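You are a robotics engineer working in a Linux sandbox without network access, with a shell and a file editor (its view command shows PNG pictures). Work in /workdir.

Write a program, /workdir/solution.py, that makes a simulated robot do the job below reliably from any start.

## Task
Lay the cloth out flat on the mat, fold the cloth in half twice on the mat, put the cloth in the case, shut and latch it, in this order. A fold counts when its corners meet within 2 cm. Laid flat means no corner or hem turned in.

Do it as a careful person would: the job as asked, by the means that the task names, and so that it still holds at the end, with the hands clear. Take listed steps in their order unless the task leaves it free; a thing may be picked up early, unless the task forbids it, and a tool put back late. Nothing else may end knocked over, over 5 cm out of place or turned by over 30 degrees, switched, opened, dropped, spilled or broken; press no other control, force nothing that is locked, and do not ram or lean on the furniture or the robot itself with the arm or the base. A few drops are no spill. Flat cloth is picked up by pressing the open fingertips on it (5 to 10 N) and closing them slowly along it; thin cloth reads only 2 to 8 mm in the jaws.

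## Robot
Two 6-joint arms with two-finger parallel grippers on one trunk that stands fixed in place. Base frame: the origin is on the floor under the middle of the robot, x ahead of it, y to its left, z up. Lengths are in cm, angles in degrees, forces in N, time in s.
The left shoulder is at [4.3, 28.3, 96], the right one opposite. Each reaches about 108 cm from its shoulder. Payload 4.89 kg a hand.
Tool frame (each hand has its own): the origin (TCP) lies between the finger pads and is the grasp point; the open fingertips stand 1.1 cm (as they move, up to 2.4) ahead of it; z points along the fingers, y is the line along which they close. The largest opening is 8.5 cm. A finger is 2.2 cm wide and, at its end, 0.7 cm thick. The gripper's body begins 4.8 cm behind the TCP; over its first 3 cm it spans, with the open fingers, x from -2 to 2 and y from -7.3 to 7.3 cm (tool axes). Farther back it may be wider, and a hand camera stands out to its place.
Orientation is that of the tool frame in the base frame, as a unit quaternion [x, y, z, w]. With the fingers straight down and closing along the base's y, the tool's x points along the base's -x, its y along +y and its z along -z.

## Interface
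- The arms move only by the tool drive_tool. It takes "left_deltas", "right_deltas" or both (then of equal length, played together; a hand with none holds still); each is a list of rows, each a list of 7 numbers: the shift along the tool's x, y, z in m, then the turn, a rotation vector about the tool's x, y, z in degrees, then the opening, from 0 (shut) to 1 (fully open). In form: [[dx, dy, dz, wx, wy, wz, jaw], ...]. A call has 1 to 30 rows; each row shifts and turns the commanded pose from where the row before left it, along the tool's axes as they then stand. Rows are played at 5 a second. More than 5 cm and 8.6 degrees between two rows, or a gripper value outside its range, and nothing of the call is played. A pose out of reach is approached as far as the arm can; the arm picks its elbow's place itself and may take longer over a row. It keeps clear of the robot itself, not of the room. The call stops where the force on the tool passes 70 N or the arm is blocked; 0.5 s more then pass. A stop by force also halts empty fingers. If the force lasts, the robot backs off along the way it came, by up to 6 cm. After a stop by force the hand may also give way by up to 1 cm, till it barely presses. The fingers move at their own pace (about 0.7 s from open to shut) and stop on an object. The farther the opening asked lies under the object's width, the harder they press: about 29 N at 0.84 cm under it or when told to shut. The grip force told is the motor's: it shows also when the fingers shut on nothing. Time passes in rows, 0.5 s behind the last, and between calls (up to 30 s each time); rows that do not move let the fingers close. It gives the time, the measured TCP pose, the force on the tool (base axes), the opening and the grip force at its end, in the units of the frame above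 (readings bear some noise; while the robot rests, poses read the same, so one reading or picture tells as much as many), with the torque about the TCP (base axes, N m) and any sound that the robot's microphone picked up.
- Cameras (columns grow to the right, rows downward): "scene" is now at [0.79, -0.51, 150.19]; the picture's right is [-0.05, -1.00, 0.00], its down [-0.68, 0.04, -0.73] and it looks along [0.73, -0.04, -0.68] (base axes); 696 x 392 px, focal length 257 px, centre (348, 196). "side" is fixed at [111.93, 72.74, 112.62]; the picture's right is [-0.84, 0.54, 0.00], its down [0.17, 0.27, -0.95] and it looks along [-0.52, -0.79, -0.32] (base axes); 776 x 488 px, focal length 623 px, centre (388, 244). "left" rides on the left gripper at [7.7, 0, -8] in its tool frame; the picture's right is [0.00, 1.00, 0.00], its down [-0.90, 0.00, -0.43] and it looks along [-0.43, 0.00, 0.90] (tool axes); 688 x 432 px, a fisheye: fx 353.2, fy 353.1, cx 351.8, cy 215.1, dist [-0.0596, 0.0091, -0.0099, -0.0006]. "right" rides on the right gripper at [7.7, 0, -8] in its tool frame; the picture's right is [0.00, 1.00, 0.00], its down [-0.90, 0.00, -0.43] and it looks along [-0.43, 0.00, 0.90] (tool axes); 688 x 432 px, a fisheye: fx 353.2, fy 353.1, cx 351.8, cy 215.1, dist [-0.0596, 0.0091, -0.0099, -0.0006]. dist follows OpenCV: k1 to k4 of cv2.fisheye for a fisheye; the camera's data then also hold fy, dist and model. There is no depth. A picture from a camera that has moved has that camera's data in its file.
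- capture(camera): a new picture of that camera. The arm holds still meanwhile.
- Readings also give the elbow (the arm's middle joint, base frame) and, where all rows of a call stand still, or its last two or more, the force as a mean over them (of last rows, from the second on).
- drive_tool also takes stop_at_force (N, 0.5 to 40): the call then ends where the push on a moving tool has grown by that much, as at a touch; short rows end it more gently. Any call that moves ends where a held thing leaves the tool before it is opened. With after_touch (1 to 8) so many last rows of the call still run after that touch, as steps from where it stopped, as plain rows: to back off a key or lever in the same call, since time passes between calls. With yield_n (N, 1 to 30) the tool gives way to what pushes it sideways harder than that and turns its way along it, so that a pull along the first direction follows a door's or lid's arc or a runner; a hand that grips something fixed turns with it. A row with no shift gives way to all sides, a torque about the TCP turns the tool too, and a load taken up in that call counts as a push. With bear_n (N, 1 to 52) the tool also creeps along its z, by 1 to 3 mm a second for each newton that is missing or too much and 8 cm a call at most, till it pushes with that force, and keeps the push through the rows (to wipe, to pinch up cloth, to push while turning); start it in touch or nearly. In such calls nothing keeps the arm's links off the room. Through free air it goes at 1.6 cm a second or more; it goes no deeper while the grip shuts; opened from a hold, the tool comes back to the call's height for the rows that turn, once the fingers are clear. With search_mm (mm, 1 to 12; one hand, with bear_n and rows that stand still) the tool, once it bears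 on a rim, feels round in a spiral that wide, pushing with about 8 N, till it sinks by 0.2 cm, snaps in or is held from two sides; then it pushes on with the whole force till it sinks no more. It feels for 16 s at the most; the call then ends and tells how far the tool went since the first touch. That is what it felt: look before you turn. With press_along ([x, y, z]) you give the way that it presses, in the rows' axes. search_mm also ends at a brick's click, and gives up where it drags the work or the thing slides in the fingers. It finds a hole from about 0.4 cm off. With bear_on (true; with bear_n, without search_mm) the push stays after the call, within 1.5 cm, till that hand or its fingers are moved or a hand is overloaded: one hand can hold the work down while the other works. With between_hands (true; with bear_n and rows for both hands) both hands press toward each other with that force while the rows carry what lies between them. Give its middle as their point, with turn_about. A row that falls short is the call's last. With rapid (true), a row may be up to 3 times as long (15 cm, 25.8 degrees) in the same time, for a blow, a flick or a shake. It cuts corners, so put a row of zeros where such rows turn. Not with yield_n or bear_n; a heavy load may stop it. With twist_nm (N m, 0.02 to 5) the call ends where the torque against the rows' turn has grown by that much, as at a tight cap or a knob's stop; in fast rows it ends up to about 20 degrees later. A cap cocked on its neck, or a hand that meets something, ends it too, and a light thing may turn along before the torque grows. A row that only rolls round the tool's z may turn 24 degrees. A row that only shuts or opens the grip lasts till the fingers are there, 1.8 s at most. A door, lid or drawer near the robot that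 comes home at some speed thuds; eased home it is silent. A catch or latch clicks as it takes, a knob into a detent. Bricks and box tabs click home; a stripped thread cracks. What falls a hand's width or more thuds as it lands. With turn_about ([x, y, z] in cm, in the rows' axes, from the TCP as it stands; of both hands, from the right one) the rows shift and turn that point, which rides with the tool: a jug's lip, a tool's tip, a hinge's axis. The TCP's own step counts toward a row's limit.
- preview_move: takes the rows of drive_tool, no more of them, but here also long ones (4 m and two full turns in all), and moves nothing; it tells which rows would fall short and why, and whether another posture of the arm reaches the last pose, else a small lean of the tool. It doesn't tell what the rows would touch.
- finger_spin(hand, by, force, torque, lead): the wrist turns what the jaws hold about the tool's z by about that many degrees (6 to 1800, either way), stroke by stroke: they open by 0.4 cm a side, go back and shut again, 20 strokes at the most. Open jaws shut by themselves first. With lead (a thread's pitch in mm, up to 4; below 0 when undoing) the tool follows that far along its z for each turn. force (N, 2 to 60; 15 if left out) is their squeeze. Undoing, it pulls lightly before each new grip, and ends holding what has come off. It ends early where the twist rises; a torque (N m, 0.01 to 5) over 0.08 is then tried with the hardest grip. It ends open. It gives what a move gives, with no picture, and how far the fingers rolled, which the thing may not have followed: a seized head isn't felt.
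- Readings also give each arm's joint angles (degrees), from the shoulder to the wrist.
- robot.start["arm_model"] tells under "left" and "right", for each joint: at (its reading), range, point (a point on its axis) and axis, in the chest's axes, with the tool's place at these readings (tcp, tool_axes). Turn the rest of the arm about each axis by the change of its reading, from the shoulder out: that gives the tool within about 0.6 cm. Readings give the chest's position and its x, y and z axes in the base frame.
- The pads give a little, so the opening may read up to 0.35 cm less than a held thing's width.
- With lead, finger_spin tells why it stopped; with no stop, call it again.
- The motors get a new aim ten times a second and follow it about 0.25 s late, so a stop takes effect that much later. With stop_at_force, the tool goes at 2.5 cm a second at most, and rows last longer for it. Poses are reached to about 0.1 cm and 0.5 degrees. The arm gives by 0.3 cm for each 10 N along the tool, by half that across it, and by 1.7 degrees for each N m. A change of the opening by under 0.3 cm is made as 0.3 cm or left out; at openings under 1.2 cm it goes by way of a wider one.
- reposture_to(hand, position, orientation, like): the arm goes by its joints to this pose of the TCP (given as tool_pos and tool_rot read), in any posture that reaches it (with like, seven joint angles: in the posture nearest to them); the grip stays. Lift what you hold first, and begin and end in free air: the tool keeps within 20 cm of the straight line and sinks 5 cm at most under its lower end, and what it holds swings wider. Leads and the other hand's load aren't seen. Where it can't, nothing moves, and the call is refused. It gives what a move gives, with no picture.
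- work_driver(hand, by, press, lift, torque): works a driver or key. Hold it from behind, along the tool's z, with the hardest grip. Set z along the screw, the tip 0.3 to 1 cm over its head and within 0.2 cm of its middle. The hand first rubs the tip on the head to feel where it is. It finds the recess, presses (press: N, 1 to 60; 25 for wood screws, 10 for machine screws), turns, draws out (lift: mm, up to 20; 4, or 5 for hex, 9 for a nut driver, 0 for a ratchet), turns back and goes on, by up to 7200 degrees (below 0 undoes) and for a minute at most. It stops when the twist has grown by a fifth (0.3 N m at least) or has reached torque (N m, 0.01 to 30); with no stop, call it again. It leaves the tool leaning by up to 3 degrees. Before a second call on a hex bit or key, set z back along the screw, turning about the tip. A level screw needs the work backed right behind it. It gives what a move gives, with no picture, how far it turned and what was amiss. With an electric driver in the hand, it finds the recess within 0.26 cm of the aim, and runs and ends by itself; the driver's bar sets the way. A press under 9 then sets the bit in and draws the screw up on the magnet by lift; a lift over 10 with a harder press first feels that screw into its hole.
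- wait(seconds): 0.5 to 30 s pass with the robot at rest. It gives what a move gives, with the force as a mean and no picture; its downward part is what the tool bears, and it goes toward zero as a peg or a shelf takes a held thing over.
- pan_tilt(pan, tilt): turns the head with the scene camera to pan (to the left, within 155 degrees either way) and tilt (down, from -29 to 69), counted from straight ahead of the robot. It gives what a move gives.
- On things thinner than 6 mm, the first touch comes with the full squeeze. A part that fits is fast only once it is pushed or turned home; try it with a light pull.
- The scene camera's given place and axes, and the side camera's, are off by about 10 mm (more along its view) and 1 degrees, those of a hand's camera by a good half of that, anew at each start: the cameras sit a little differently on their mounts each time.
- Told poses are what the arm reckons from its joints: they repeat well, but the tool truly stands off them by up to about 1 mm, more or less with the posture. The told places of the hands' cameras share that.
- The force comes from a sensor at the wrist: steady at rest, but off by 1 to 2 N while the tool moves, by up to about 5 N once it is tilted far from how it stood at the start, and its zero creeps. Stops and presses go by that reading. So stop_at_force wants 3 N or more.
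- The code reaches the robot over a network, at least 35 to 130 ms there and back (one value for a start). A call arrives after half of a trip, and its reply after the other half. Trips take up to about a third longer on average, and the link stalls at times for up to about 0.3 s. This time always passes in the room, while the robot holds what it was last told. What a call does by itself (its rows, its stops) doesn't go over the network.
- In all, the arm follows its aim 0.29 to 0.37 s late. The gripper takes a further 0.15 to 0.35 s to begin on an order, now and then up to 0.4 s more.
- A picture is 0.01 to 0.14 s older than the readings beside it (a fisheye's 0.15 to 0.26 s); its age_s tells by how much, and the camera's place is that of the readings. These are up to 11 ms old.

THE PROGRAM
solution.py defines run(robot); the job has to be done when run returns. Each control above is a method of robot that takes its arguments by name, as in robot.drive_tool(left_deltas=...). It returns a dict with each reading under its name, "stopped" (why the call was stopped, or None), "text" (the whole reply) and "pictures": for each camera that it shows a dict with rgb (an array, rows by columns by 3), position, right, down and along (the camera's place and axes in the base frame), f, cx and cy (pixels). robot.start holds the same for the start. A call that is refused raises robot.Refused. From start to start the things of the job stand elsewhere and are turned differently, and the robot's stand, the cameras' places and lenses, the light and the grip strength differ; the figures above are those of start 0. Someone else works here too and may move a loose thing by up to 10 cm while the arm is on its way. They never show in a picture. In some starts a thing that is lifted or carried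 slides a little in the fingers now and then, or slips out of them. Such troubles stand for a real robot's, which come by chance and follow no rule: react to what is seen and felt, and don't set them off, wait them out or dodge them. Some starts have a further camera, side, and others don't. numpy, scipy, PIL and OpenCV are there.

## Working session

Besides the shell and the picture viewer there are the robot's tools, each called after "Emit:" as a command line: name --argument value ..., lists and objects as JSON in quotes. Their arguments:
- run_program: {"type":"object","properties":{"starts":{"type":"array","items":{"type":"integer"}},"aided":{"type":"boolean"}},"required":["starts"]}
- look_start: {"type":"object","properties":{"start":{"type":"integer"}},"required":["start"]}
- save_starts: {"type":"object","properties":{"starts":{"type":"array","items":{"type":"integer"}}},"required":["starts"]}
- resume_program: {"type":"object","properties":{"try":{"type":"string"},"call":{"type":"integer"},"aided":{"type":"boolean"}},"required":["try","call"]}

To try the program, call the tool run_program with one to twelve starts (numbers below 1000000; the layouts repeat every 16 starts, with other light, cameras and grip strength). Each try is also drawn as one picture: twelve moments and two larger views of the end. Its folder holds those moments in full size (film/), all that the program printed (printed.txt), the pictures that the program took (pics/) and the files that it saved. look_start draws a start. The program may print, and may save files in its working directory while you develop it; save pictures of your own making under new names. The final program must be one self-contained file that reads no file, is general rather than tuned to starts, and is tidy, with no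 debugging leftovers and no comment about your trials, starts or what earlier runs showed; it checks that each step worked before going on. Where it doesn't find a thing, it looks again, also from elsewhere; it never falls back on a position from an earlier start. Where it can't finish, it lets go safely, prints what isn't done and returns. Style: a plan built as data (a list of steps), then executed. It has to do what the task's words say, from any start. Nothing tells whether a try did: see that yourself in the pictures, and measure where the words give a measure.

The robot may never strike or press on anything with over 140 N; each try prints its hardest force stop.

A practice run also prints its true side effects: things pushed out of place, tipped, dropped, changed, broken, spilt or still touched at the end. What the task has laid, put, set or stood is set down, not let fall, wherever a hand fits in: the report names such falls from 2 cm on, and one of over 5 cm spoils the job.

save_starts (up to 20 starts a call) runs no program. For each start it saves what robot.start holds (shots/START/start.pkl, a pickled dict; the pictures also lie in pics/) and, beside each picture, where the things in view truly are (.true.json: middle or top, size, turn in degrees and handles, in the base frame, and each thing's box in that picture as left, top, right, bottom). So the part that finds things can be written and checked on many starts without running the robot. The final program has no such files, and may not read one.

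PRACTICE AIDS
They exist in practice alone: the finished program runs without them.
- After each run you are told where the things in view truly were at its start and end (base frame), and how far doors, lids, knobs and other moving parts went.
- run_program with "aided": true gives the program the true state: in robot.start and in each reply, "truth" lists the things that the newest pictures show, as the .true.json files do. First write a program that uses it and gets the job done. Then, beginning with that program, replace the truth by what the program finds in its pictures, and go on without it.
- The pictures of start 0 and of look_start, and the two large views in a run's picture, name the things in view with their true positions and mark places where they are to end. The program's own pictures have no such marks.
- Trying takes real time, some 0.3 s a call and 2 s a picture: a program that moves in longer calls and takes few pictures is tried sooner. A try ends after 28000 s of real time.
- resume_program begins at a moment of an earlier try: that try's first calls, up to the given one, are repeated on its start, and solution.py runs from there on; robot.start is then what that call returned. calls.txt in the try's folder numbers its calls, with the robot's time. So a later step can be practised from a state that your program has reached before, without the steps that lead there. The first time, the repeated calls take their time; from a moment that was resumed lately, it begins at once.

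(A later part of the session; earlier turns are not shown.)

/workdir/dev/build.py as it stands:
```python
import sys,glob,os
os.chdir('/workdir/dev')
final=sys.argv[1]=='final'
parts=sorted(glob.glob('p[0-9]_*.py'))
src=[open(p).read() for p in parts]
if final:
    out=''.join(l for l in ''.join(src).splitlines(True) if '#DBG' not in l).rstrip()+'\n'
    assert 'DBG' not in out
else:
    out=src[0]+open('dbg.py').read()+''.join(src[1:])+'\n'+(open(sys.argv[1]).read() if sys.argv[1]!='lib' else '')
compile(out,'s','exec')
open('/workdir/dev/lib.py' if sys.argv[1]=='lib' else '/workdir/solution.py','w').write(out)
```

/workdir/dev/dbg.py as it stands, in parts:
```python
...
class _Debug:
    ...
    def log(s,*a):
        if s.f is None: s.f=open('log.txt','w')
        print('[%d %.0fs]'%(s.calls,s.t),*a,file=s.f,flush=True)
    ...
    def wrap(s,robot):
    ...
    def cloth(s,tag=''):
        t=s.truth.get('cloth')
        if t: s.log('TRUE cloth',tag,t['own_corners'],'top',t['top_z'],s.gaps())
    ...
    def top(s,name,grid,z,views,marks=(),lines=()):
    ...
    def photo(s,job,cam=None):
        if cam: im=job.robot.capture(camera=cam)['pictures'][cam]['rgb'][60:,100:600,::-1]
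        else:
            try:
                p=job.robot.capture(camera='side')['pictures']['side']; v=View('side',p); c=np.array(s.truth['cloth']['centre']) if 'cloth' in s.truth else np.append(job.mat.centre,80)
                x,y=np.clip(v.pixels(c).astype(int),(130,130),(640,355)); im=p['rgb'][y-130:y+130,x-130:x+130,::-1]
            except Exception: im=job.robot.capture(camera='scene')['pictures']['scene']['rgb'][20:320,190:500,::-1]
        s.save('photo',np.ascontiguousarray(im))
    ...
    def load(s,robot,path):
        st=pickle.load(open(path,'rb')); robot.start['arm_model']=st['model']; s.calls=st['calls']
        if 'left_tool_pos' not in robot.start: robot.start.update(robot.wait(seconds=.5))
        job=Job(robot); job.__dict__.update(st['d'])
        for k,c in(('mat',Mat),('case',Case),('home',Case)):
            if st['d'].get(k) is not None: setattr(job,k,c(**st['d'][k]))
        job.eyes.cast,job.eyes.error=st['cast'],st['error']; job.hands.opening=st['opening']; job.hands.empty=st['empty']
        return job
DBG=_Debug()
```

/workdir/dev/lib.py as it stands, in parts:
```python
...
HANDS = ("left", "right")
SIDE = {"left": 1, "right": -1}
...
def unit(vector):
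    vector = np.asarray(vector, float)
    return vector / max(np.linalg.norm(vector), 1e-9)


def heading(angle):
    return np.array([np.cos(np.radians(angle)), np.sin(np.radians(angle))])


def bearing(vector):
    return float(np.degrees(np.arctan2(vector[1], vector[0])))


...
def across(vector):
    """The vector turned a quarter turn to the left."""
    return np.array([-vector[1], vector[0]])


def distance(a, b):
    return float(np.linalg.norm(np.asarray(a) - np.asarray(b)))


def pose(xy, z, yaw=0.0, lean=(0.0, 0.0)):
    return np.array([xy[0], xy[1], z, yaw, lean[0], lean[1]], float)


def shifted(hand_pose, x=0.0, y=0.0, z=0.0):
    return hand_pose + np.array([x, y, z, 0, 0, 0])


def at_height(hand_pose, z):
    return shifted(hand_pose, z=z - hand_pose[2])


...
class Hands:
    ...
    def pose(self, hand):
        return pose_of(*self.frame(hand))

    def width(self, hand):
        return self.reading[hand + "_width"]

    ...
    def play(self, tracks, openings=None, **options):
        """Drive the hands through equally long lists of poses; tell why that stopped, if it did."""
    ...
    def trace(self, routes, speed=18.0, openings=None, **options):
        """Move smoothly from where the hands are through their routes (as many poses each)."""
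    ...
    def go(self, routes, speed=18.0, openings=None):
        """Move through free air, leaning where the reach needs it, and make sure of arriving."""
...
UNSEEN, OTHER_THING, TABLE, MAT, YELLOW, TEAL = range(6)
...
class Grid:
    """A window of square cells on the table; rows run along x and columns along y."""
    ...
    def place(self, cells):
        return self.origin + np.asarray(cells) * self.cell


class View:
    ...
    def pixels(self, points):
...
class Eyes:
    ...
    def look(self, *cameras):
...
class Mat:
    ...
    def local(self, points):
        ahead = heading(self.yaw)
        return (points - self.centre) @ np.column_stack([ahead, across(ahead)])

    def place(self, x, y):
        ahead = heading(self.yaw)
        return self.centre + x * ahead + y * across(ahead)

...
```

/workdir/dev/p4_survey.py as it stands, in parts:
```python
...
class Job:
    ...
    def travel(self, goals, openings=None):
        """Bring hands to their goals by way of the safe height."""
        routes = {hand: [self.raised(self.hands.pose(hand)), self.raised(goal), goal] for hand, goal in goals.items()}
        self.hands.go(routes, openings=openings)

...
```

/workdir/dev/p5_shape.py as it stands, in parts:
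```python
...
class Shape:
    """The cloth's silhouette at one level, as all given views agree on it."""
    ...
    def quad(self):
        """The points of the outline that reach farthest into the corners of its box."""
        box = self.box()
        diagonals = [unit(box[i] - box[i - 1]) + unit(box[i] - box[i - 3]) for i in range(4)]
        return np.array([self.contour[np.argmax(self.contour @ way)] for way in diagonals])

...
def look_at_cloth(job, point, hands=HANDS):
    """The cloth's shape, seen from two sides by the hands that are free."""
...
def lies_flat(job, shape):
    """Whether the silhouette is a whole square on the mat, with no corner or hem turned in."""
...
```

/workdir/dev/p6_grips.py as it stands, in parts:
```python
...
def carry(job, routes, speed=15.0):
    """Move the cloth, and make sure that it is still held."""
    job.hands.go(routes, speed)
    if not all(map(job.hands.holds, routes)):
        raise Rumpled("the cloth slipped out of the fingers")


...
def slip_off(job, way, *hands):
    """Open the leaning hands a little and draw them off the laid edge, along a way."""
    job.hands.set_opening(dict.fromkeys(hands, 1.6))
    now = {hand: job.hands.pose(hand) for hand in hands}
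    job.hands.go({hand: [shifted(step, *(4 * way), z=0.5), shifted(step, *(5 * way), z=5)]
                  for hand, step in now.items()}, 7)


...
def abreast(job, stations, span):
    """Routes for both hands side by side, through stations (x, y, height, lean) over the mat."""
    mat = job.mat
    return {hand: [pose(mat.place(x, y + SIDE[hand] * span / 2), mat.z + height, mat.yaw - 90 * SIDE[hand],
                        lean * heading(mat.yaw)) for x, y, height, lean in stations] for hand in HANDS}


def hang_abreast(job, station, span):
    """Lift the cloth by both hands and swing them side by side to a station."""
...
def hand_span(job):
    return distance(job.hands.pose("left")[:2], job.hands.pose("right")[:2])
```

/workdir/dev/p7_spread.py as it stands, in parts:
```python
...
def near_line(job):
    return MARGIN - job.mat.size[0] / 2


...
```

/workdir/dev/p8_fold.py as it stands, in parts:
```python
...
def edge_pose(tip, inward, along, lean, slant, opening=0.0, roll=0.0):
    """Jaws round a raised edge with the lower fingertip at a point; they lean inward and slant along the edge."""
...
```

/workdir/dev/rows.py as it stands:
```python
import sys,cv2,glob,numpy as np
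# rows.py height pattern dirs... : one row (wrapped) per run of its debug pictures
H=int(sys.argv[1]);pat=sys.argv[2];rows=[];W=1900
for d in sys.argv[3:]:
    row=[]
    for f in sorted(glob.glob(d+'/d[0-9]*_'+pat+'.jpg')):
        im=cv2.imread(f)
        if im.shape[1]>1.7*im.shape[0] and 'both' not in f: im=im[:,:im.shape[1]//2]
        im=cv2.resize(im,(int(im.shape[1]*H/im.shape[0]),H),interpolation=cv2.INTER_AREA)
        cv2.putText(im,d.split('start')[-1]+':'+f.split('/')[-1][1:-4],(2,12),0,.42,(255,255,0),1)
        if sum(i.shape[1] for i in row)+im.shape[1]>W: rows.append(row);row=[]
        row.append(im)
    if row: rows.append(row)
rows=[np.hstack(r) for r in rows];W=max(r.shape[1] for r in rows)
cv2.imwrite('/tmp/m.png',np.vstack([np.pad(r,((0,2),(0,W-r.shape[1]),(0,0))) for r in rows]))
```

```bash
cd /workdir && ls dev/old; for i in 11 12 13 14 15 16 17 18 19 20 21 22 23 24 25 26 27 28 29 30 31 32 33 34; do r=runs/0${i}_start9; echo "== $i"; grep -h "TRUE" $r/log.txt | tail -2 | cut -c1-190; done; python3 dev/rows.py 130 '*' runs/01[6-9]_start9 runs/02[0-6]_start9
```

```text
e1.py
e10.py
e11.py
e12.py
e13.py
e14.py
e15.py
e16.py
e17.py
e18.py
e19.py
e2.py
e20.py
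e21.py
e22.py
e23.py
e24.py
e25.py
e26.py
e27.py
e28.py
e29.py
e3.py
e4.py
e5.py
e6.py
e7.py
e8.py
e9.py
p1_geometry.py
p2_motion.py
p3_vision.py
p4_survey.py
p5_cloth.py
== 11
[134 637s] TRUE cloth look [[81.8, -8.2, 74.3], [64.6, 3.3, 74.6], [66.5, 19.6, 76.2], [86.9, 14.1, 74.3]] top 76.5 d01,12,23,30,02,13=[20.7 16.5 21.2 22.9 31.8 24.8] open 0.77
== 12
[89 558s] TRUE cloth look [[81.8, -12.0, 74.6], [61.1, -2.4, 75.4], [63.0, 19.9, 76.0], [88.9, 13.6, 74.3]] top 76.0 d01,12,23,30,02,13=[22.8 22.4 26.7 26.6 37.1 32.1] open 0.98
== 13
[112 667s] TRUE cloth look [[83.3, -10.0, 74.3], [63.4, 1.1, 75.4], [66.3, 24.0, 75.8], [90.8, 15.0, 74.3]] top 75.8 d01,12,23,30,02,13=[22.8 23.1 26.1 26.1 38.  30.7] open 0.97
== 14
== 15
== 16
[89 613s] TRUE cloth look [[85.0, -13.6, 74.5], [62.4, -9.6, 74.9], [59.2, 14.3, 75.8], [85.5, 11.3, 74.3]] top 76.5 d01,12,23,30,02,13=[23.  24.1 26.5 24.9 38.  31.2] open 0.85
== 17
== 18
[105 682s] TRUE cloth look [[82.0, -12.3, 74.9], [62.6, -1.7, 75.3], [62.6, 21.4, 74.7], [85.5, 11.8, 74.3]] top 75.9 d01,12,23,30,02,13=[22.1 23.1 24.8 24.4 38.9 26.6] open 0.89
== 19
[85 662s] TRUE cloth look [[95.3, -18.1, 75.1], [70.0, -20.6, 76.8], [68.2, -6.5, 75.7], [68.9, -20.3, 75.0]] top 78.7 d01,12,23,30,02,13=[25.5 14.3 13.8 26.5 29.5  2.1] open 0.31
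== 20
== 21
[83 640s] TRUE cloth look [[91.0, -13.3, 74.4], [66.7, -8.9, 76.3], [64.6, 15.4, 75.2], [90.5, 13.5, 74.3]] top 76.3 d01,12,23,30,02,13=[24.8 24.4 26.  26.8 39.  32.7] open 0.90
== 22
[64 642s] TRUE cloth look [[88.4, -16.1, 74.3], [66.7, -10.2, 74.3], [62.8, 11.7, 75.7], [89.8, 11.1, 74.3]] top 76.2 d01,12,23,30,02,13=[22.5 22.3 27.  27.2 37.8 31.4] open 0.97
== 23
[92 708s] TRUE cloth look [[88.1, -16.2, 74.3], [62.5, -14.2, 76.5], [61.9, 12.3, 75.0], [89.4, 10.7, 74.3]] top 76.5 d01,12,23,30,02,13=[25.8 26.5 27.6 26.9 38.7 36.7] open 1.00
== 24
[74 751s] TRUE cloth look [[85.7, -13.7, 74.9], [84.3, -11.7, 74.3], [85.4, 13.1, 74.3], [85.7, 12.9, 75.0]] top 75.6 d01,12,23,30,02,13=[ 2.5 24.8  0.8 26.6 26.8 24.6] open 0.50
== 25
[75 790s] TRUE cloth look [[85.8, -3.2, 75.3], [77.0, -8.3, 74.6], [76.1, 2.2, 74.3], [78.4, -1.3, 75.1]] top 80.1 d01,12,23,30,02,13=[10.2 10.5  4.3  7.6 11.1  7.2] open 0.28
== 26
== 27
[51 753s] TRUE cloth look [[85.7, -13.7, 74.9], [84.3, -11.7, 74.3], [85.4, 13.1, 74.3], [85.7, 12.9, 75.0]] top 75.6 d01,12,23,30,02,13=[ 2.5 24.8  0.8 26.6 26.8 24.6] open 0.50
== 28
[75 787s] TRUE cloth look [[84.5, 13.5, 75.2], [86.3, -1.6, 75.7], [85.3, 13.5, 74.3], [85.7, 13.0, 74.8]] top 77.6 d01,12,23,30,02,13=[15.2 15.2  0.8  1.4  1.2 14.6] open 0.31
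== 29
[72 786s] TRUE cloth look [[83.6, 13.5, 76.1], [79.6, 3.2, 76.5], [85.4, 13.4, 74.3], [86.0, 12.3, 75.0]] top 79.1 d01,12,23,30,02,13=[11.1 11.9  1.4  2.9  2.5 11.2] open 0.26
== 30
[72 784s] TRUE cloth look [[85.4, 11.7, 75.6], [82.9, 8.5, 75.7], [85.4, 13.1, 74.3], [85.6, 13.1, 75.3]] top 76.6 d01,12,23,30,02,13=[4.1 5.4 1.  1.4 1.9 5.3] open 0.28
== 31
== 32
[50 787s] TRUE cloth look [[85.4, 11.7, 75.6], [82.9, 8.5, 75.7], [85.4, 13.1, 74.3], [85.6, 13.1, 75.3]] top 76.6 d01,12,23,30,02,13=[4.1 5.4 1.  1.4 1.9 5.3] open 0.28
== 33
== 34
```

View /tmp/m.png

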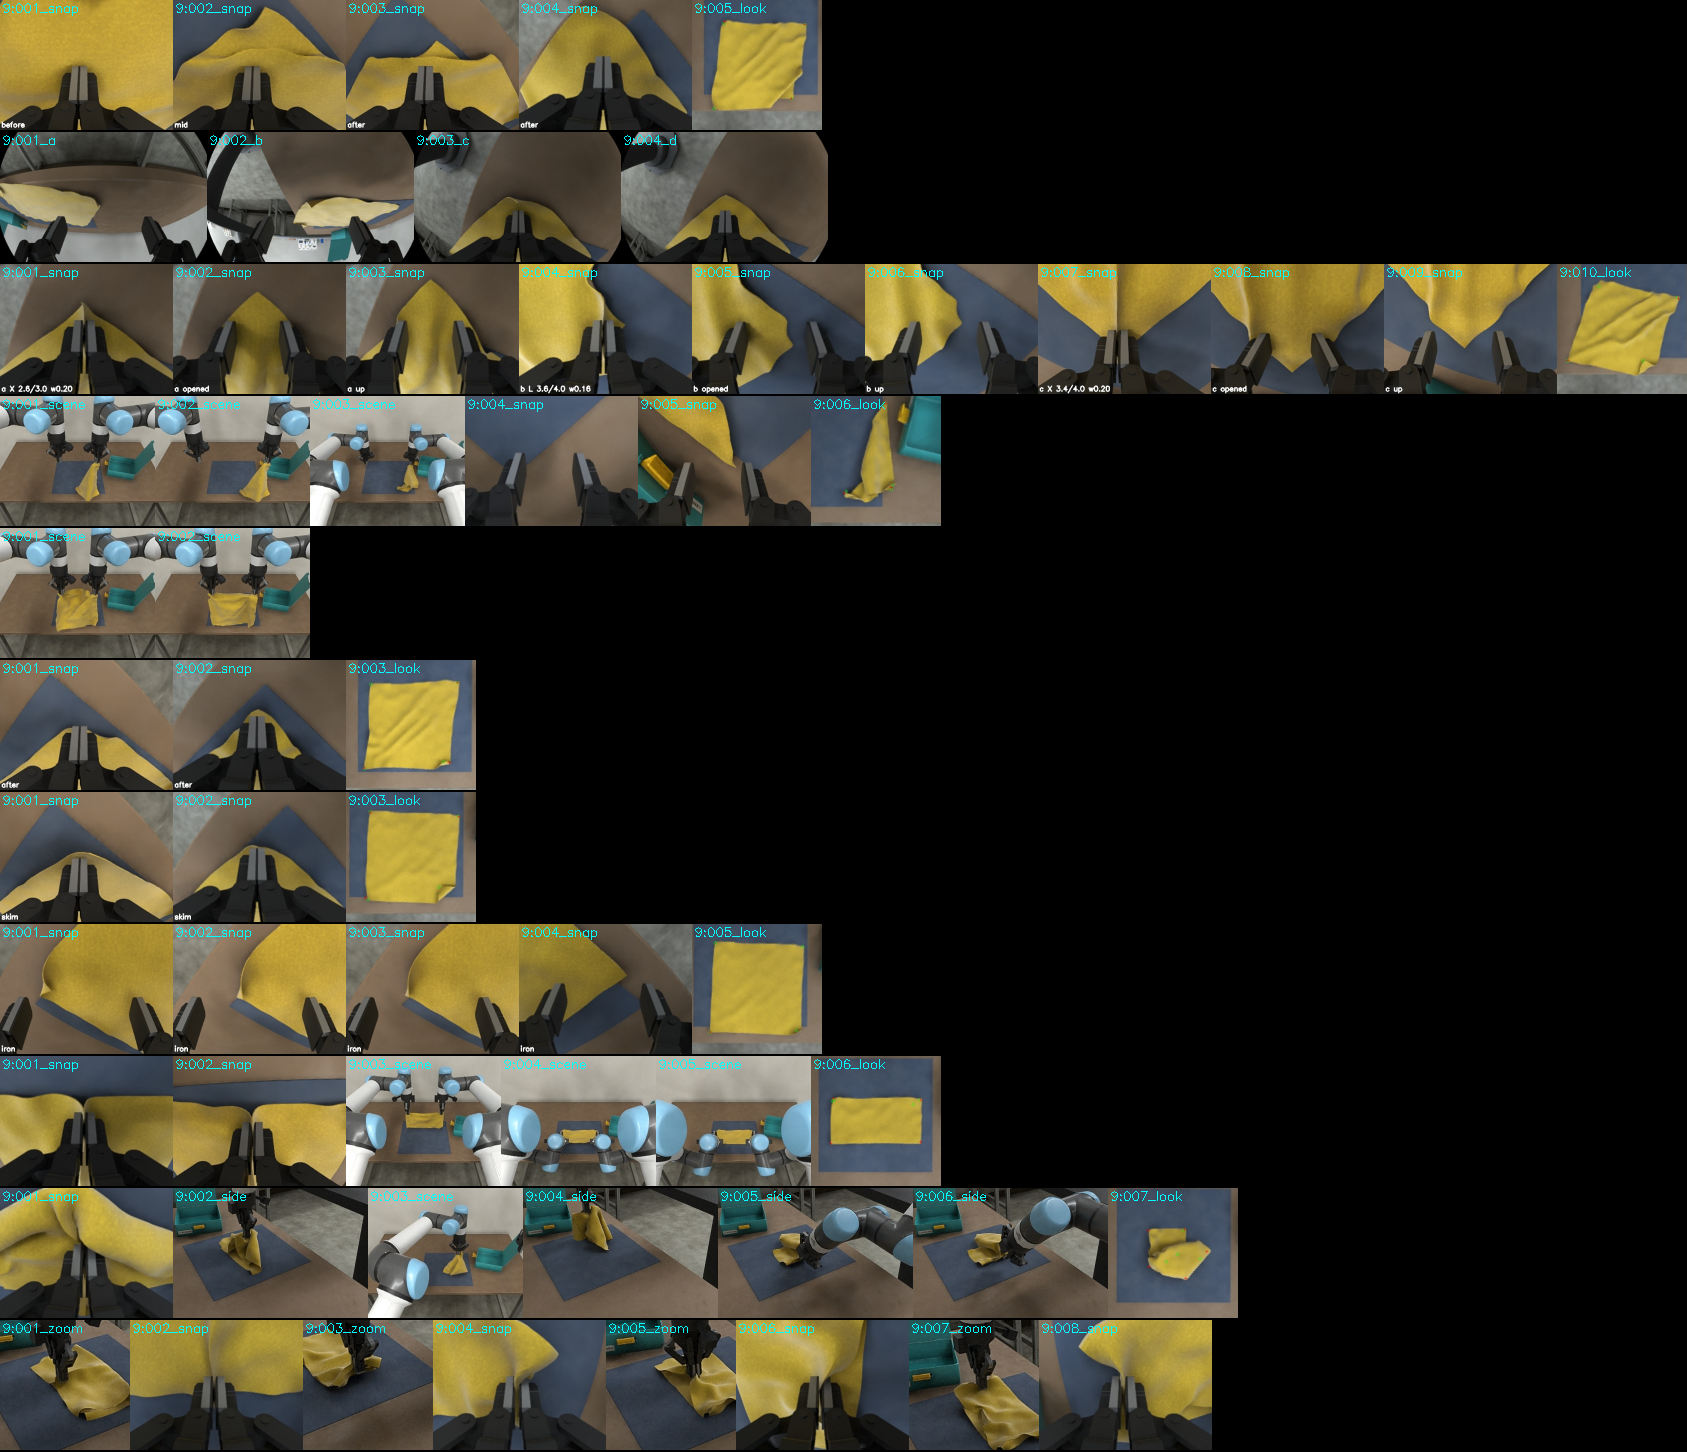

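```bash
cd /workdir && cat > /tmp/an.py <<'EOF'
import re,sys,glob,numpy as np
from ast import literal_eval as L
for d in sorted(glob.glob('runs/075_*')):
    hist={k:[] for k in range(4)}; K=None; last=set(); op=0
    for l in open(d+'/log.txt'):
        m=re.search(r'TRUE cloth look (\[\[.*?\]\]).*open ([\d.]+)',l)
        if m: K=np.array(L(m[1])); op=float(m[2]); continue
        if 'GRIP [' in l:
            for h,lay,w,x,y,rd in re.findall(r"\('(\w+)', ([\d.]+), ([\d.]+), array\(\[ *([-\d.]+) *, *([-\d.]+) *\]\), ([\d.]+)",l):
                dd=np.linalg.norm(K[:,:2]-[float(x),float(y)],axis=1); k=int(dd.argmin())
                t={'0':'P','1.3':'S','1':'H'}.get(lay,'?')
                if dd[k]<6: hist[k].append('%s%s'%(t,rd[1:])); last.add(k)
        m=re.search(r'flat\?.*gaps \[(.*?)\]',l)
        if m and op>.7 and last:
            g=[float(v) for v in m[1].split()]
            c=K[:,:2]-K[:,:2].mean(0)
            for gi,dirn in zip(g,((-1,1),(1,1),(1,-1),(-1,-1))):
                k=int((c@dirn).argmax())
                if not hist[k] or not hist[k][-1][0] in 'PSH' or hist[k][-1].endswith('|'): hist[k].append('[%.1f]'%gi)
                else: hist[k][-1]+='|'
            last=set()
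    print(d[-2:]); [print('   ',k,' '.join(v)) for k,v in hist.items()]
EOF
python3 /tmp/an.py; python3 -c "import mujoco" 2>&1 | tail -1
```

```text
32
    0 [0.4] [0.6] S.15| [0.9] S.15| [0.8] S.15| [0.8] H.15
    1 S.19| [2.2] S.19| [1.6] S.23| [1.1] S.15| [0.5] H.19
    2 P.23| S.15| [0.8] P.19| [0.4] P.19| [0.4] S.15|
    3 S.19| P.11| [0.4] S.19| [0.5] S.15| [0.5] S.15|
33
    0 S.16| [0.8] S.16| [0.3] P.19| [0.8] S.16| [0.6] S.16 S.16 S.13
    1 P.06 P.13| S.19| [1.8] S.19| [1.2] S.19| [1.1] S.19| S.19
    2 S.26| S.19| [0.8] P.19| [1.0] P.19| [0.5] P.19| P.26 S.19 S.26
    3 [1.7] [1.4] S.19| [0.7] S.19| [0.3] S.26| [1.5] S.19 S.29 P.16
34
    0 S.2
    1 P.2 P.36
    2 S.28 P.24
    3 S.2
36
    0 P.19| [1.1] P.19| [0.2] [1.3] H.19| S.16| [0.9] [1.6] S.16| [0.8] [1.2] P.19|
    1 H.19| P.13| [0.3] H.0 H.16| P.29| [0.1] [0.3] H.16| P.26| [0.7] H.19| P.19| [0.6]
    2 S.0 P.19 H.19| P.19| [0.4] H.16 H.19| P.26| [1.4] [0.6] H.19| P.19| [0.2] H.35| S.16| [0.6]
    3 P.0 P.26| [1.3] S.19| [1.8] [1.3] H.19| S.19| [2.1] [1.4] S.26| [1.9] [2.1] S.19|
37
    0 S.14
    1 P.22
    2 S.25
    3 
39
    0 S.0 P.2
    1 
    2 S.2
    3 P.2
40
    0 S.2| [1.0] S.0| [0.6] H.2| H.23| P.23 S.23 S.2 P.27
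    1 P.16| [0.1] P.0 P.0 P.17| [0.6] H.16| H.2| P.12 S.0 P.2
    2 S.16| P.2| [0.5] P.2| [0.7] [0.3] S.2 S.2 S.0
    3 [0.9] S.2| [0.9] S.2| [1.4] [1.4] S.43 P.12
42
    0 S.2 S.0 P.16 S.16| [1.3] S.16| [1.1] S.16| [1.0] S.16| [0.8] S.16|
    1 [0.1] [0.6] P.12| [0.4] P.0 P.2| [0.4] S.2| [0.9] P.0 P.2|
    2 S.24 S.24 S.2| P.2| [0.4] P.2| [0.6] P.2| [0.5] P.2| [1.0]
    3 P.16 S.2 P.24| S.2| [1.4] S.24| [2.0] S.2| [1.1] S.2| [1.2]
43
    0 S.23
    1 
    2 S.0 P.21
    3 P.13
44
    0 P.2 S.16| [0.7] P.16| [0.3] P.2| [0.1] P.2| [1.2] P.2|
    1 S.07 P.23 S.2| [0.8] S.23| [0.7] S.2| [0.5] S.2| [0.2] S.2|
    2 S.2 S.16| S.2| [0.8] S.2| [1.2] S.2| [0.8] S.04 P.2| [1.0] S.0 P.2
    3 P.0 P.21| S.2| [1.2] S.2| [1.3] S.2| [1.4] S.23| [1.2] S.2
45
    0 S.15| [0.8] S.21| [0.2] S.21| [0.6] S.15
    1 S.21| [0.1] S.15| [0.6] S.21| [1.6] S.21 S.25
    2 P.21 S.21| S.21| [1.3] S.01| [1.6] S.36| P.29
    3 S.15 P.15| S.21| [1.1] S.21| [1.2] S.21| S.15
47
    0 S.16 P.2| H.2| P.29 S.13| [0.6] S.16| [0.0] [1.1]
    1 P.2 P.16| [0.8] P.07 P.16| [0.8] P.13| [0.5] [1.4]
    2 P.29| [0.1] P.2| P.23| [0.6] H.2| P.23|
    3 P.0 S.23| H.16| P.0 P.0 P.2| S.16| [0.6] H.16| P.0 P.13|
```

```bash
cd /workdir && cat > /tmp/an2.py <<'EOF'
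import re,sys,glob,numpy as np,collections,pickle
R=collections.defaultdict(list)
for d in sorted(glob.glob(sys.argv[1]+'_*')):
    st=pickle.load(open(sorted(glob.glob(d+'/state_1_*'))[0],'rb')); e=st['empty']
    print(d[-2:],e)
    for l in open(d+'/log.txt'):
        if 'GRIP [' in l:
            for h,lay,w,x,y,rd in re.findall(r"\('(\w+)', ([\d.]+), ([\d.]+), array\(\[ *([-\d.]+) *, *([-\d.]+) *\]\), ([\d.]+)",l):
                R[lay,round(float(w),1)].append(round(float(rd)-e[h],2))
for k,v in sorted(R.items()): print(k,len(v),sorted(v))
EOF
python3 /tmp/an2.py runs/075; grep -h -B7 "GRIP \[('[a-z]*', 0, 3.78.*, 0.0, False" runs/075_start36/log.txt runs/075_start47/log.txt | grep -v "view\|saved" | cut -c1-230 | head -24; python3 dev/rows.py 200 'close' runs/075_start47 runs/075_start36
```

```text
32 {'left': 0.0, 'right': 0.0}
33 {'left': 0.0, 'right': 0.0}
34 {'left': 0.0, 'right': 0.0}
36 {'left': 0.0, 'right': 0.0}
37 {'left': 0.0, 'right': 0.0}
39 {'left': 0.0, 'right': 0.0}
40 {'left': 0.0, 'right': 0.0}
42 {'left': 0.0, 'right': 0.0}
43 {'left': 0.0, 'right': 0.0}
44 {'left': 0.0, 'right': 0.0}
45 {'left': 0.0, 'right': 0.0}
47 {'left': 0.0, 'right': 0.0}
('0', 3.8) 44 [0.0, 0.0, 0.0, 0.0, 0.0, 0.11, 0.12, 0.12, 0.13, 0.13, 0.16, 0.16, 0.19, 0.19, 0.19, 0.19, 0.19, 0.19, 0.19, 0.19, 0.19, 0.19, 0.19, 0.19, 0.2, 0.2, 0.2, 0.2, 0.2, 0.2, 0.2, 0.2, 0.2, 0.2, 0.23, 0.23, 0.23, 0.26, 0.26, 0.27, 0.29, 0.29, 0.29, 0.36]
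('0', 4.5) 36 [0.0, 0.0, 0.0, 0.0, 0.0, 0.06, 0.07, 0.12, 0.13, 0.13, 0.15, 0.16, 0.16, 0.16, 0.16, 0.19, 0.2, 0.2, 0.2, 0.2, 0.2, 0.2, 0.2, 0.2, 0.2, 0.2, 0.2, 0.21, 0.21, 0.22, 0.23, 0.23, 0.24, 0.24, 0.26, 0.29]
('0', 5.7) 7 [0.13, 0.16, 0.2, 0.2, 0.26, 1.17, 1.21]
('1', 3.8) 22 [0.0, 0.15, 0.16, 0.16, 0.16, 0.16, 0.16, 0.16, 0.19, 0.19, 0.19, 0.19, 0.19, 0.19, 0.19, 0.19, 0.2, 0.2, 0.2, 0.2, 0.23, 0.35]
('1.3', 3.8) 120 [0.0, 0.0, 0.0, 0.0, 0.0, 0.0, 0.0, 0.0, 0.04, 0.07, 0.13, 0.13, 0.14, 0.15, 0.15, 0.15, 0.15, 0.15, 0.15, 0.15, 0.15, 0.15, 0.15, 0.15, 0.15, 0.15, 0.16, 0.16, 0.16, 0.16, 0.16, 0.16, 0.16, 0.16, 0.16, 0.16, 0.16, 0.16, 0.16, 0.16, 0.16, 0.16, 0.16, 0.16, 0.16, 0.19, 0.19, 0.19, 0.19, 0.19, 0.19, 0.19, 0.19, 0.19, 0.19, 0.19, 0.19, 0.19, 0.19, 0.19, 0.19, 0.19, 0.2, 0.2, 0.2, 0.2, 0.2, 0.2, 0.2, 0.2, 0.2, 0.2, 0.2, 0.2, 0.2, 0.2, 0.2, 0.2, 0.2, 0.2, 0.2, 0.2, 0.2, 0.2, 0.2, 0.2, 0.2, 0.2, 0.2, 0.2, 0.21, 0.21, 0.21, 0.21, 0.21, 0.21, 0.21, 0.21, 0.21, 0.21, 0.23, 0.23, 0.23, 0.23, 0.23, 0.23, 0.24, 0.24, 0.24, 0.25, 0.25, 0.26, 0.26, 0.26, 0.26, 0.28, 0.29, 0.36, 0.43, 1.01]
('2', 4.6) 1 [0.19]
('4', 4.5) 1 [0.95]
[209 425s]   drive  l [ 68.    0.6  74.6 -33.4   0.3  -0.1] w3.83 F[ 0.2 -0.5 -0.1] | r [ 73.1 -22.9 110.2  -0.1   0.1  -0.3] w8.51 F[ 0.2  0.4 -0.1]  
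[210 428s]   drive {'bear_n': 10, 'bear_on': True} l [ 68.    0.6  74.1 -33.4   0.4   0. ] w3.83 F[-2.5  0.9  8.8] | r [ 73.1 -22.9 110.3  -0.1   0.1  -0.3] w8.51 F[-0.   0.4  0. ]  
[210 428s]   landed [(np.float64(0.17), [0.11, 0.07, -0.03])]
[211 436s]   drive {'bear_n': 10, 'bear_on': True} l [ 68.    0.6  74.2 -33.7  -0.1  -0.2] w0.00 F[ 2.   0.8 10. ] | r [ 73.1 -22.9 110.2  -0.1   0.1  -0.3] w8.51 F[0.1 0.1 0.1]  
[212 437s]   drive  l [ 67.9   0.6  75.2 -33.7  -0.1  -0.2] w0.00 F[ 0.1 -0.6 -0.6] | r [ 73.1 -22.9 110.2  -0.1   0.1  -0.3] w8.51 F[0.  0.4 0. ] stopped in row 2 (left hand): the held thing left the tool; the commanded pose is n
[212 437s] GRIP [('left', 0, 3.78, array([67.9,  0.6]), 0.0, False)]
--
[439 902s]   drive  l [ 66.6   0.   75.1 -41.6   0.2   0.2] w0.23 F[ 0.1 -0.1 -0.7] | r [ 67.4 -21.2  74.6  42.1  -0.1  -0. ] w3.83 F[0.5 0.  0.3]  
[440 904s]   drive {'bear_n': 10, 'bear_on': True} l [ 66.5   0.   75.2 -41.6   0.2   0.2] w0.23 F[ 0.2 -0.1 -0.7] | r [ 67.4 -21.2  74.   42.1  -0.    0.1] w3.89 F[-1.6 -0.9  8.3]  
[440 904s]   landed [(np.float64(0.11), [0.05, 0.18, 0.0])]
[441 911s]   drive {'bear_n': 10, 'bear_on': True} l [ 66.5   0.   75.2 -41.6   0.2   0.2] w0.23 F[ 0.5 -0.6 -0.8] | r [ 67.4 -21.2  74.1  42.1   0.1   0.3] w0.00 F[ 1.  -0.3  8.8]  
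[442 912s]   drive  l [ 66.5   0.   75.2 -41.6   0.2   0.2] w0.23 F[ 0.  -0.2 -0.8] | r [ 67.3 -21.2  75.1  42.1   0.    0.3] w0.00 F[ 0.5 -0.6 -0.4] stopped in row 2 (right hand): the held thing left the tool; the commanded pose 
[442 912s] GRIP [('right', 0, 3.78, array([ 67.4, -21.2]), 0.0, False)]
```

View /tmp/m.png

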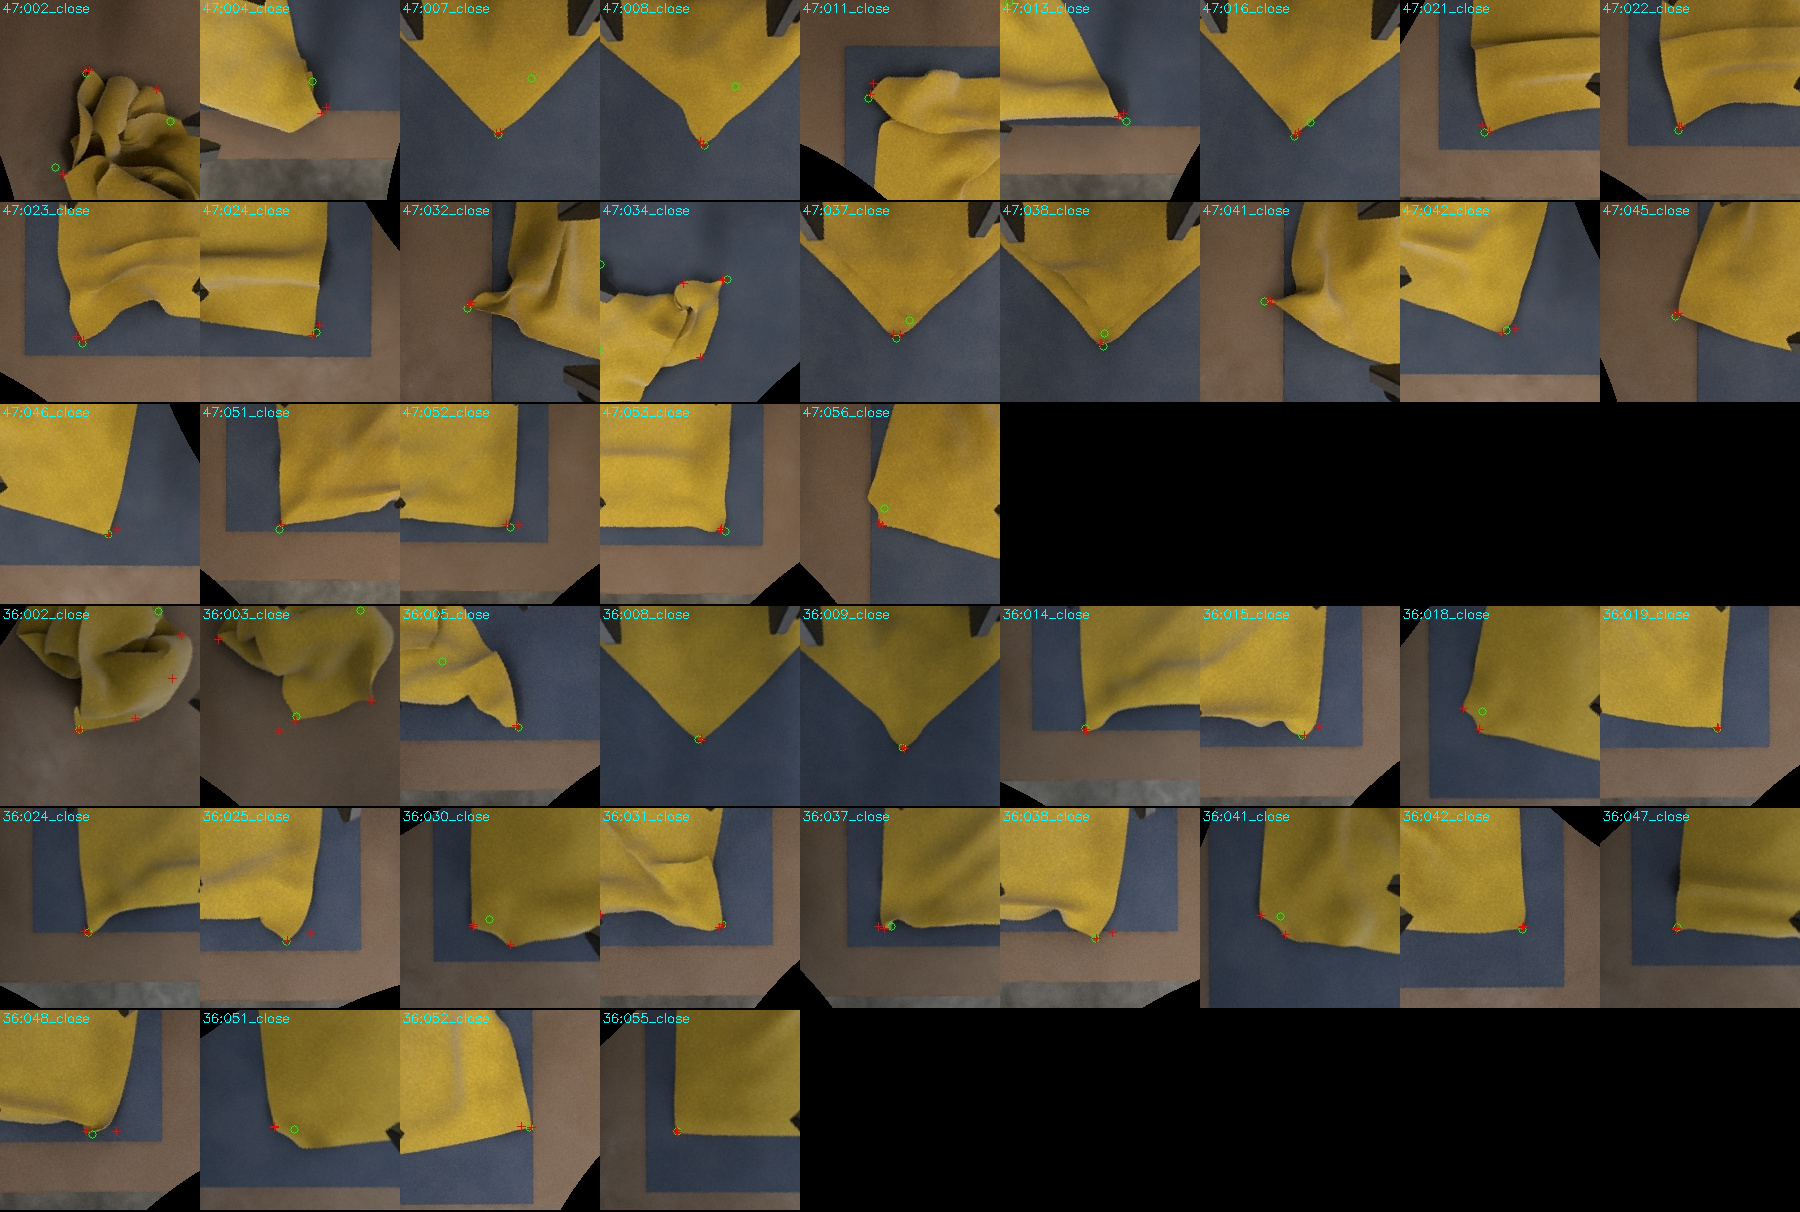

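```bash
cd /workdir/dev && cp -r /workdir/dev /workdir/dev_bak1 && cat > e44.py <<'EOF'
OVERHANG=2.9
def find_brink(job,views):
    mat=job.mat; out=[]
    for view in views:
        xs=-mat.size[0]/2-1-np.arange(0,20,0.1); ys=np.linspace(-15,15,31)
        pts=np.array([[np.append(mat.place(x,y),mat.z-0.2) for x in xs] for y in ys])
        kinds=cv2.remap(view.kinds,view.pixels(pts).astype(np.float32),None,cv2.INTER_NEAREST)
        for row in kinds:
            i=np.argmax(row!=TABLE)
            if i>0 and row[i]==OTHER_THING: out.append(xs[i])
    DBG.log('brink',np.percentile(out,[10,30,50,70,90]),len(out))
    return np.median(out)
def take_hem(job,left,right,brink,lean=65):
    hands,mat=job.hands,job.mat
    along=unit(left-right); inward=-across(along); ahead=heading(mat.yaw); side=across(ahead)
    half=distance(left,right)/2; middle=(left+right)/2
    def pressing(mid,along,z):
        return {h:pose(mid+SIDE[h]*(half-2.2)*along-(OVERHANG+1.0)*across(along),z,bearing(along)-90-90*SIDE[h]) for h in HANDS}
    job.travel(pressing(middle,along,mat.z+3),dict.fromkeys(HANDS,0))
    hands.go(pressing(middle,along,mat.z+0.6))
    hands.play({h:[hands.pose(h)]*5 for h in HANDS},bear_n=7,bear_on=True)
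    goal=mat.place(brink-OVERHANG,mat.local(middle)[1])
    to=pressing(goal,side,0)
    hands.trace({h:[at_height(to[h],hands.pose(h)[2]-0.2)] for h in HANDS},5,bear_n=7,bear_on=True)
    DBG.cloth('dragged'); DBG.log('goal',goal+half*side,goal-half*side); DBG.photo(job); DBG.photo(job,'left')
    hands.go({h:shifted(hands.pose(h),z=9) for h in HANDS},openings=dict.fromkeys(HANDS,7.))
    views=job.eyes.look(*HANDS)
    sh=Shape(job,views,Grid(goal,(14,44),0.1),mat.z-0.6); ends=sh.quad()[[0,3]]
    DBG.cloth('over'); DBG.log('ends',ends.ravel()); DBG.top('hem',sh.grid,mat.z-.6,views,ends)
    ys=mat.local(ends)[:,1]
    def at(back,height,opening):
        return {h:edge_pose(np.append(mat.place(brink-back,y-SIDE[h]*1.8),mat.z+height),ahead,-SIDE[h]*side,lean,0,opening) for h,y in zip(HANDS,ys)}
    def route(*st): return {h:[at(*s)[h] for s in st] for h in HANDS}
    hands.go(route((7,2,6),(5,-3.6,6),(0.7,-3.6,6)),12,dict.fromkeys(HANDS,6.))
    DBG.photo(job,'left'); DBG.photo(job)
    hands.go(route((0.5,-0.2,3.5)),4,dict.fromkeys(HANDS,3.5))
    DBG.photo(job,'left')
    shares=np.maximum(np.linspace(1,-0.4,6),0)
    hands.play(route(*[(0.5,0.1,3.5*s) for s in shares[:-1]]),dict.fromkeys(HANDS,3.5*shares[1:]))
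    DBG.photo(job,'left'); DBG.photo(job,'right'); DBG.cloth('shut'); DBG.log('FACE',[(hands.width(h),hands.pose(h)) for h in HANDS])
    carry(job,{h:[pose(hands.pose(h)[:2]+3*ahead,mat.z+6,hands.pose(h)[3],40*ahead)] for h in HANDS})
def run(robot):
    job=DBG.load(DBG.wrap(robot),'/workdir/runs/036_start9/state_3_472.pkl'); mat=job.mat
    shape=look_at_cloth(job,mat.place(-5,0)); brink=find_brink(job,shape.views)
    for k in range(2):
        c=shape.quad(); take_hem(job,c[0],c[3],brink)
        span,hem=hand_span(job),near_line(job)
        hang_abreast(job,(hem+job.side+3,0,job.side+1,20),span)
        DBG.photo(job); DBG.cloth('hanging')
        carry(job,abreast(job,[(hem+job.side-6,0,job.side-6,25),(hem+9.5,0,4.5,42),(hem+2.3,0,1.3,48)],span),9)
        slip_off(job,-heading(mat.yaw),*HANDS); DBG.photo(job)
        shape=look_at_cloth(job,mat.place(-5,0)); lies_flat(job,shape)
EOF
python3 build.py e44.py
```

```text
(no output)
```

Emit:
resume_program --try "036_start9" --call 472 --aided true

```text
start 9: the program ran to its end; ended at 926 s after 62 calls; force stops 0; side effects: none; picture: runs/076_start9/film.png
truly, at the start (base frame, cm): cloth middle [74.1, 30.3, 75.8], its own corners [[79.9, 36.4, 74.1], [78.1, 28.0, 74.1], [64.4, 23.9, 74.1], [77.8, 30.4, 77.0]], 24% lying open; mat top [81.0, 0.0, 74.2], turned -90.0 degrees; case top [87.2, -32.0, 74.4], turned 165.0 degrees; case lid middle [83.7, -44.7, 88.7], turned to 112.0 degrees (shut 0.0, open 112.0); case middle [87.3, -31.6, 76.9], turned 165.0 degrees; case latch middle [90.2, -21.1, 78.4], turned to 75.0 degrees (shut 0.0, open 75.0)
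truly, at the end (base frame, cm): cloth middle [78.8, -0.5, 74.5], its own corners [[91.4, -14.7, 74.4], [66.9, -12.1, 75.4], [65.3, 13.0, 75.0], [92.1, 11.9, 74.3]], 95% lying open; mat top [81.0, 0.0, 74.2], turned -90.0 degrees; case top [76.0, -45.0, 74.4], turned 180.0 degrees; case latch middle [76.0, -33.7, 78.4], turned to 75.0 degrees (shut 0.0, open 75.0)
truly, parts that move: case lid turns from 0 (shut) to 112 (open) degrees: 112 at the start, 112 to 112 on the way, 112 at the end; case latch turns from 0 (shut) to 75 (open) degrees: 75 at the start, 75 to 75 on the way, 75 at the end
```

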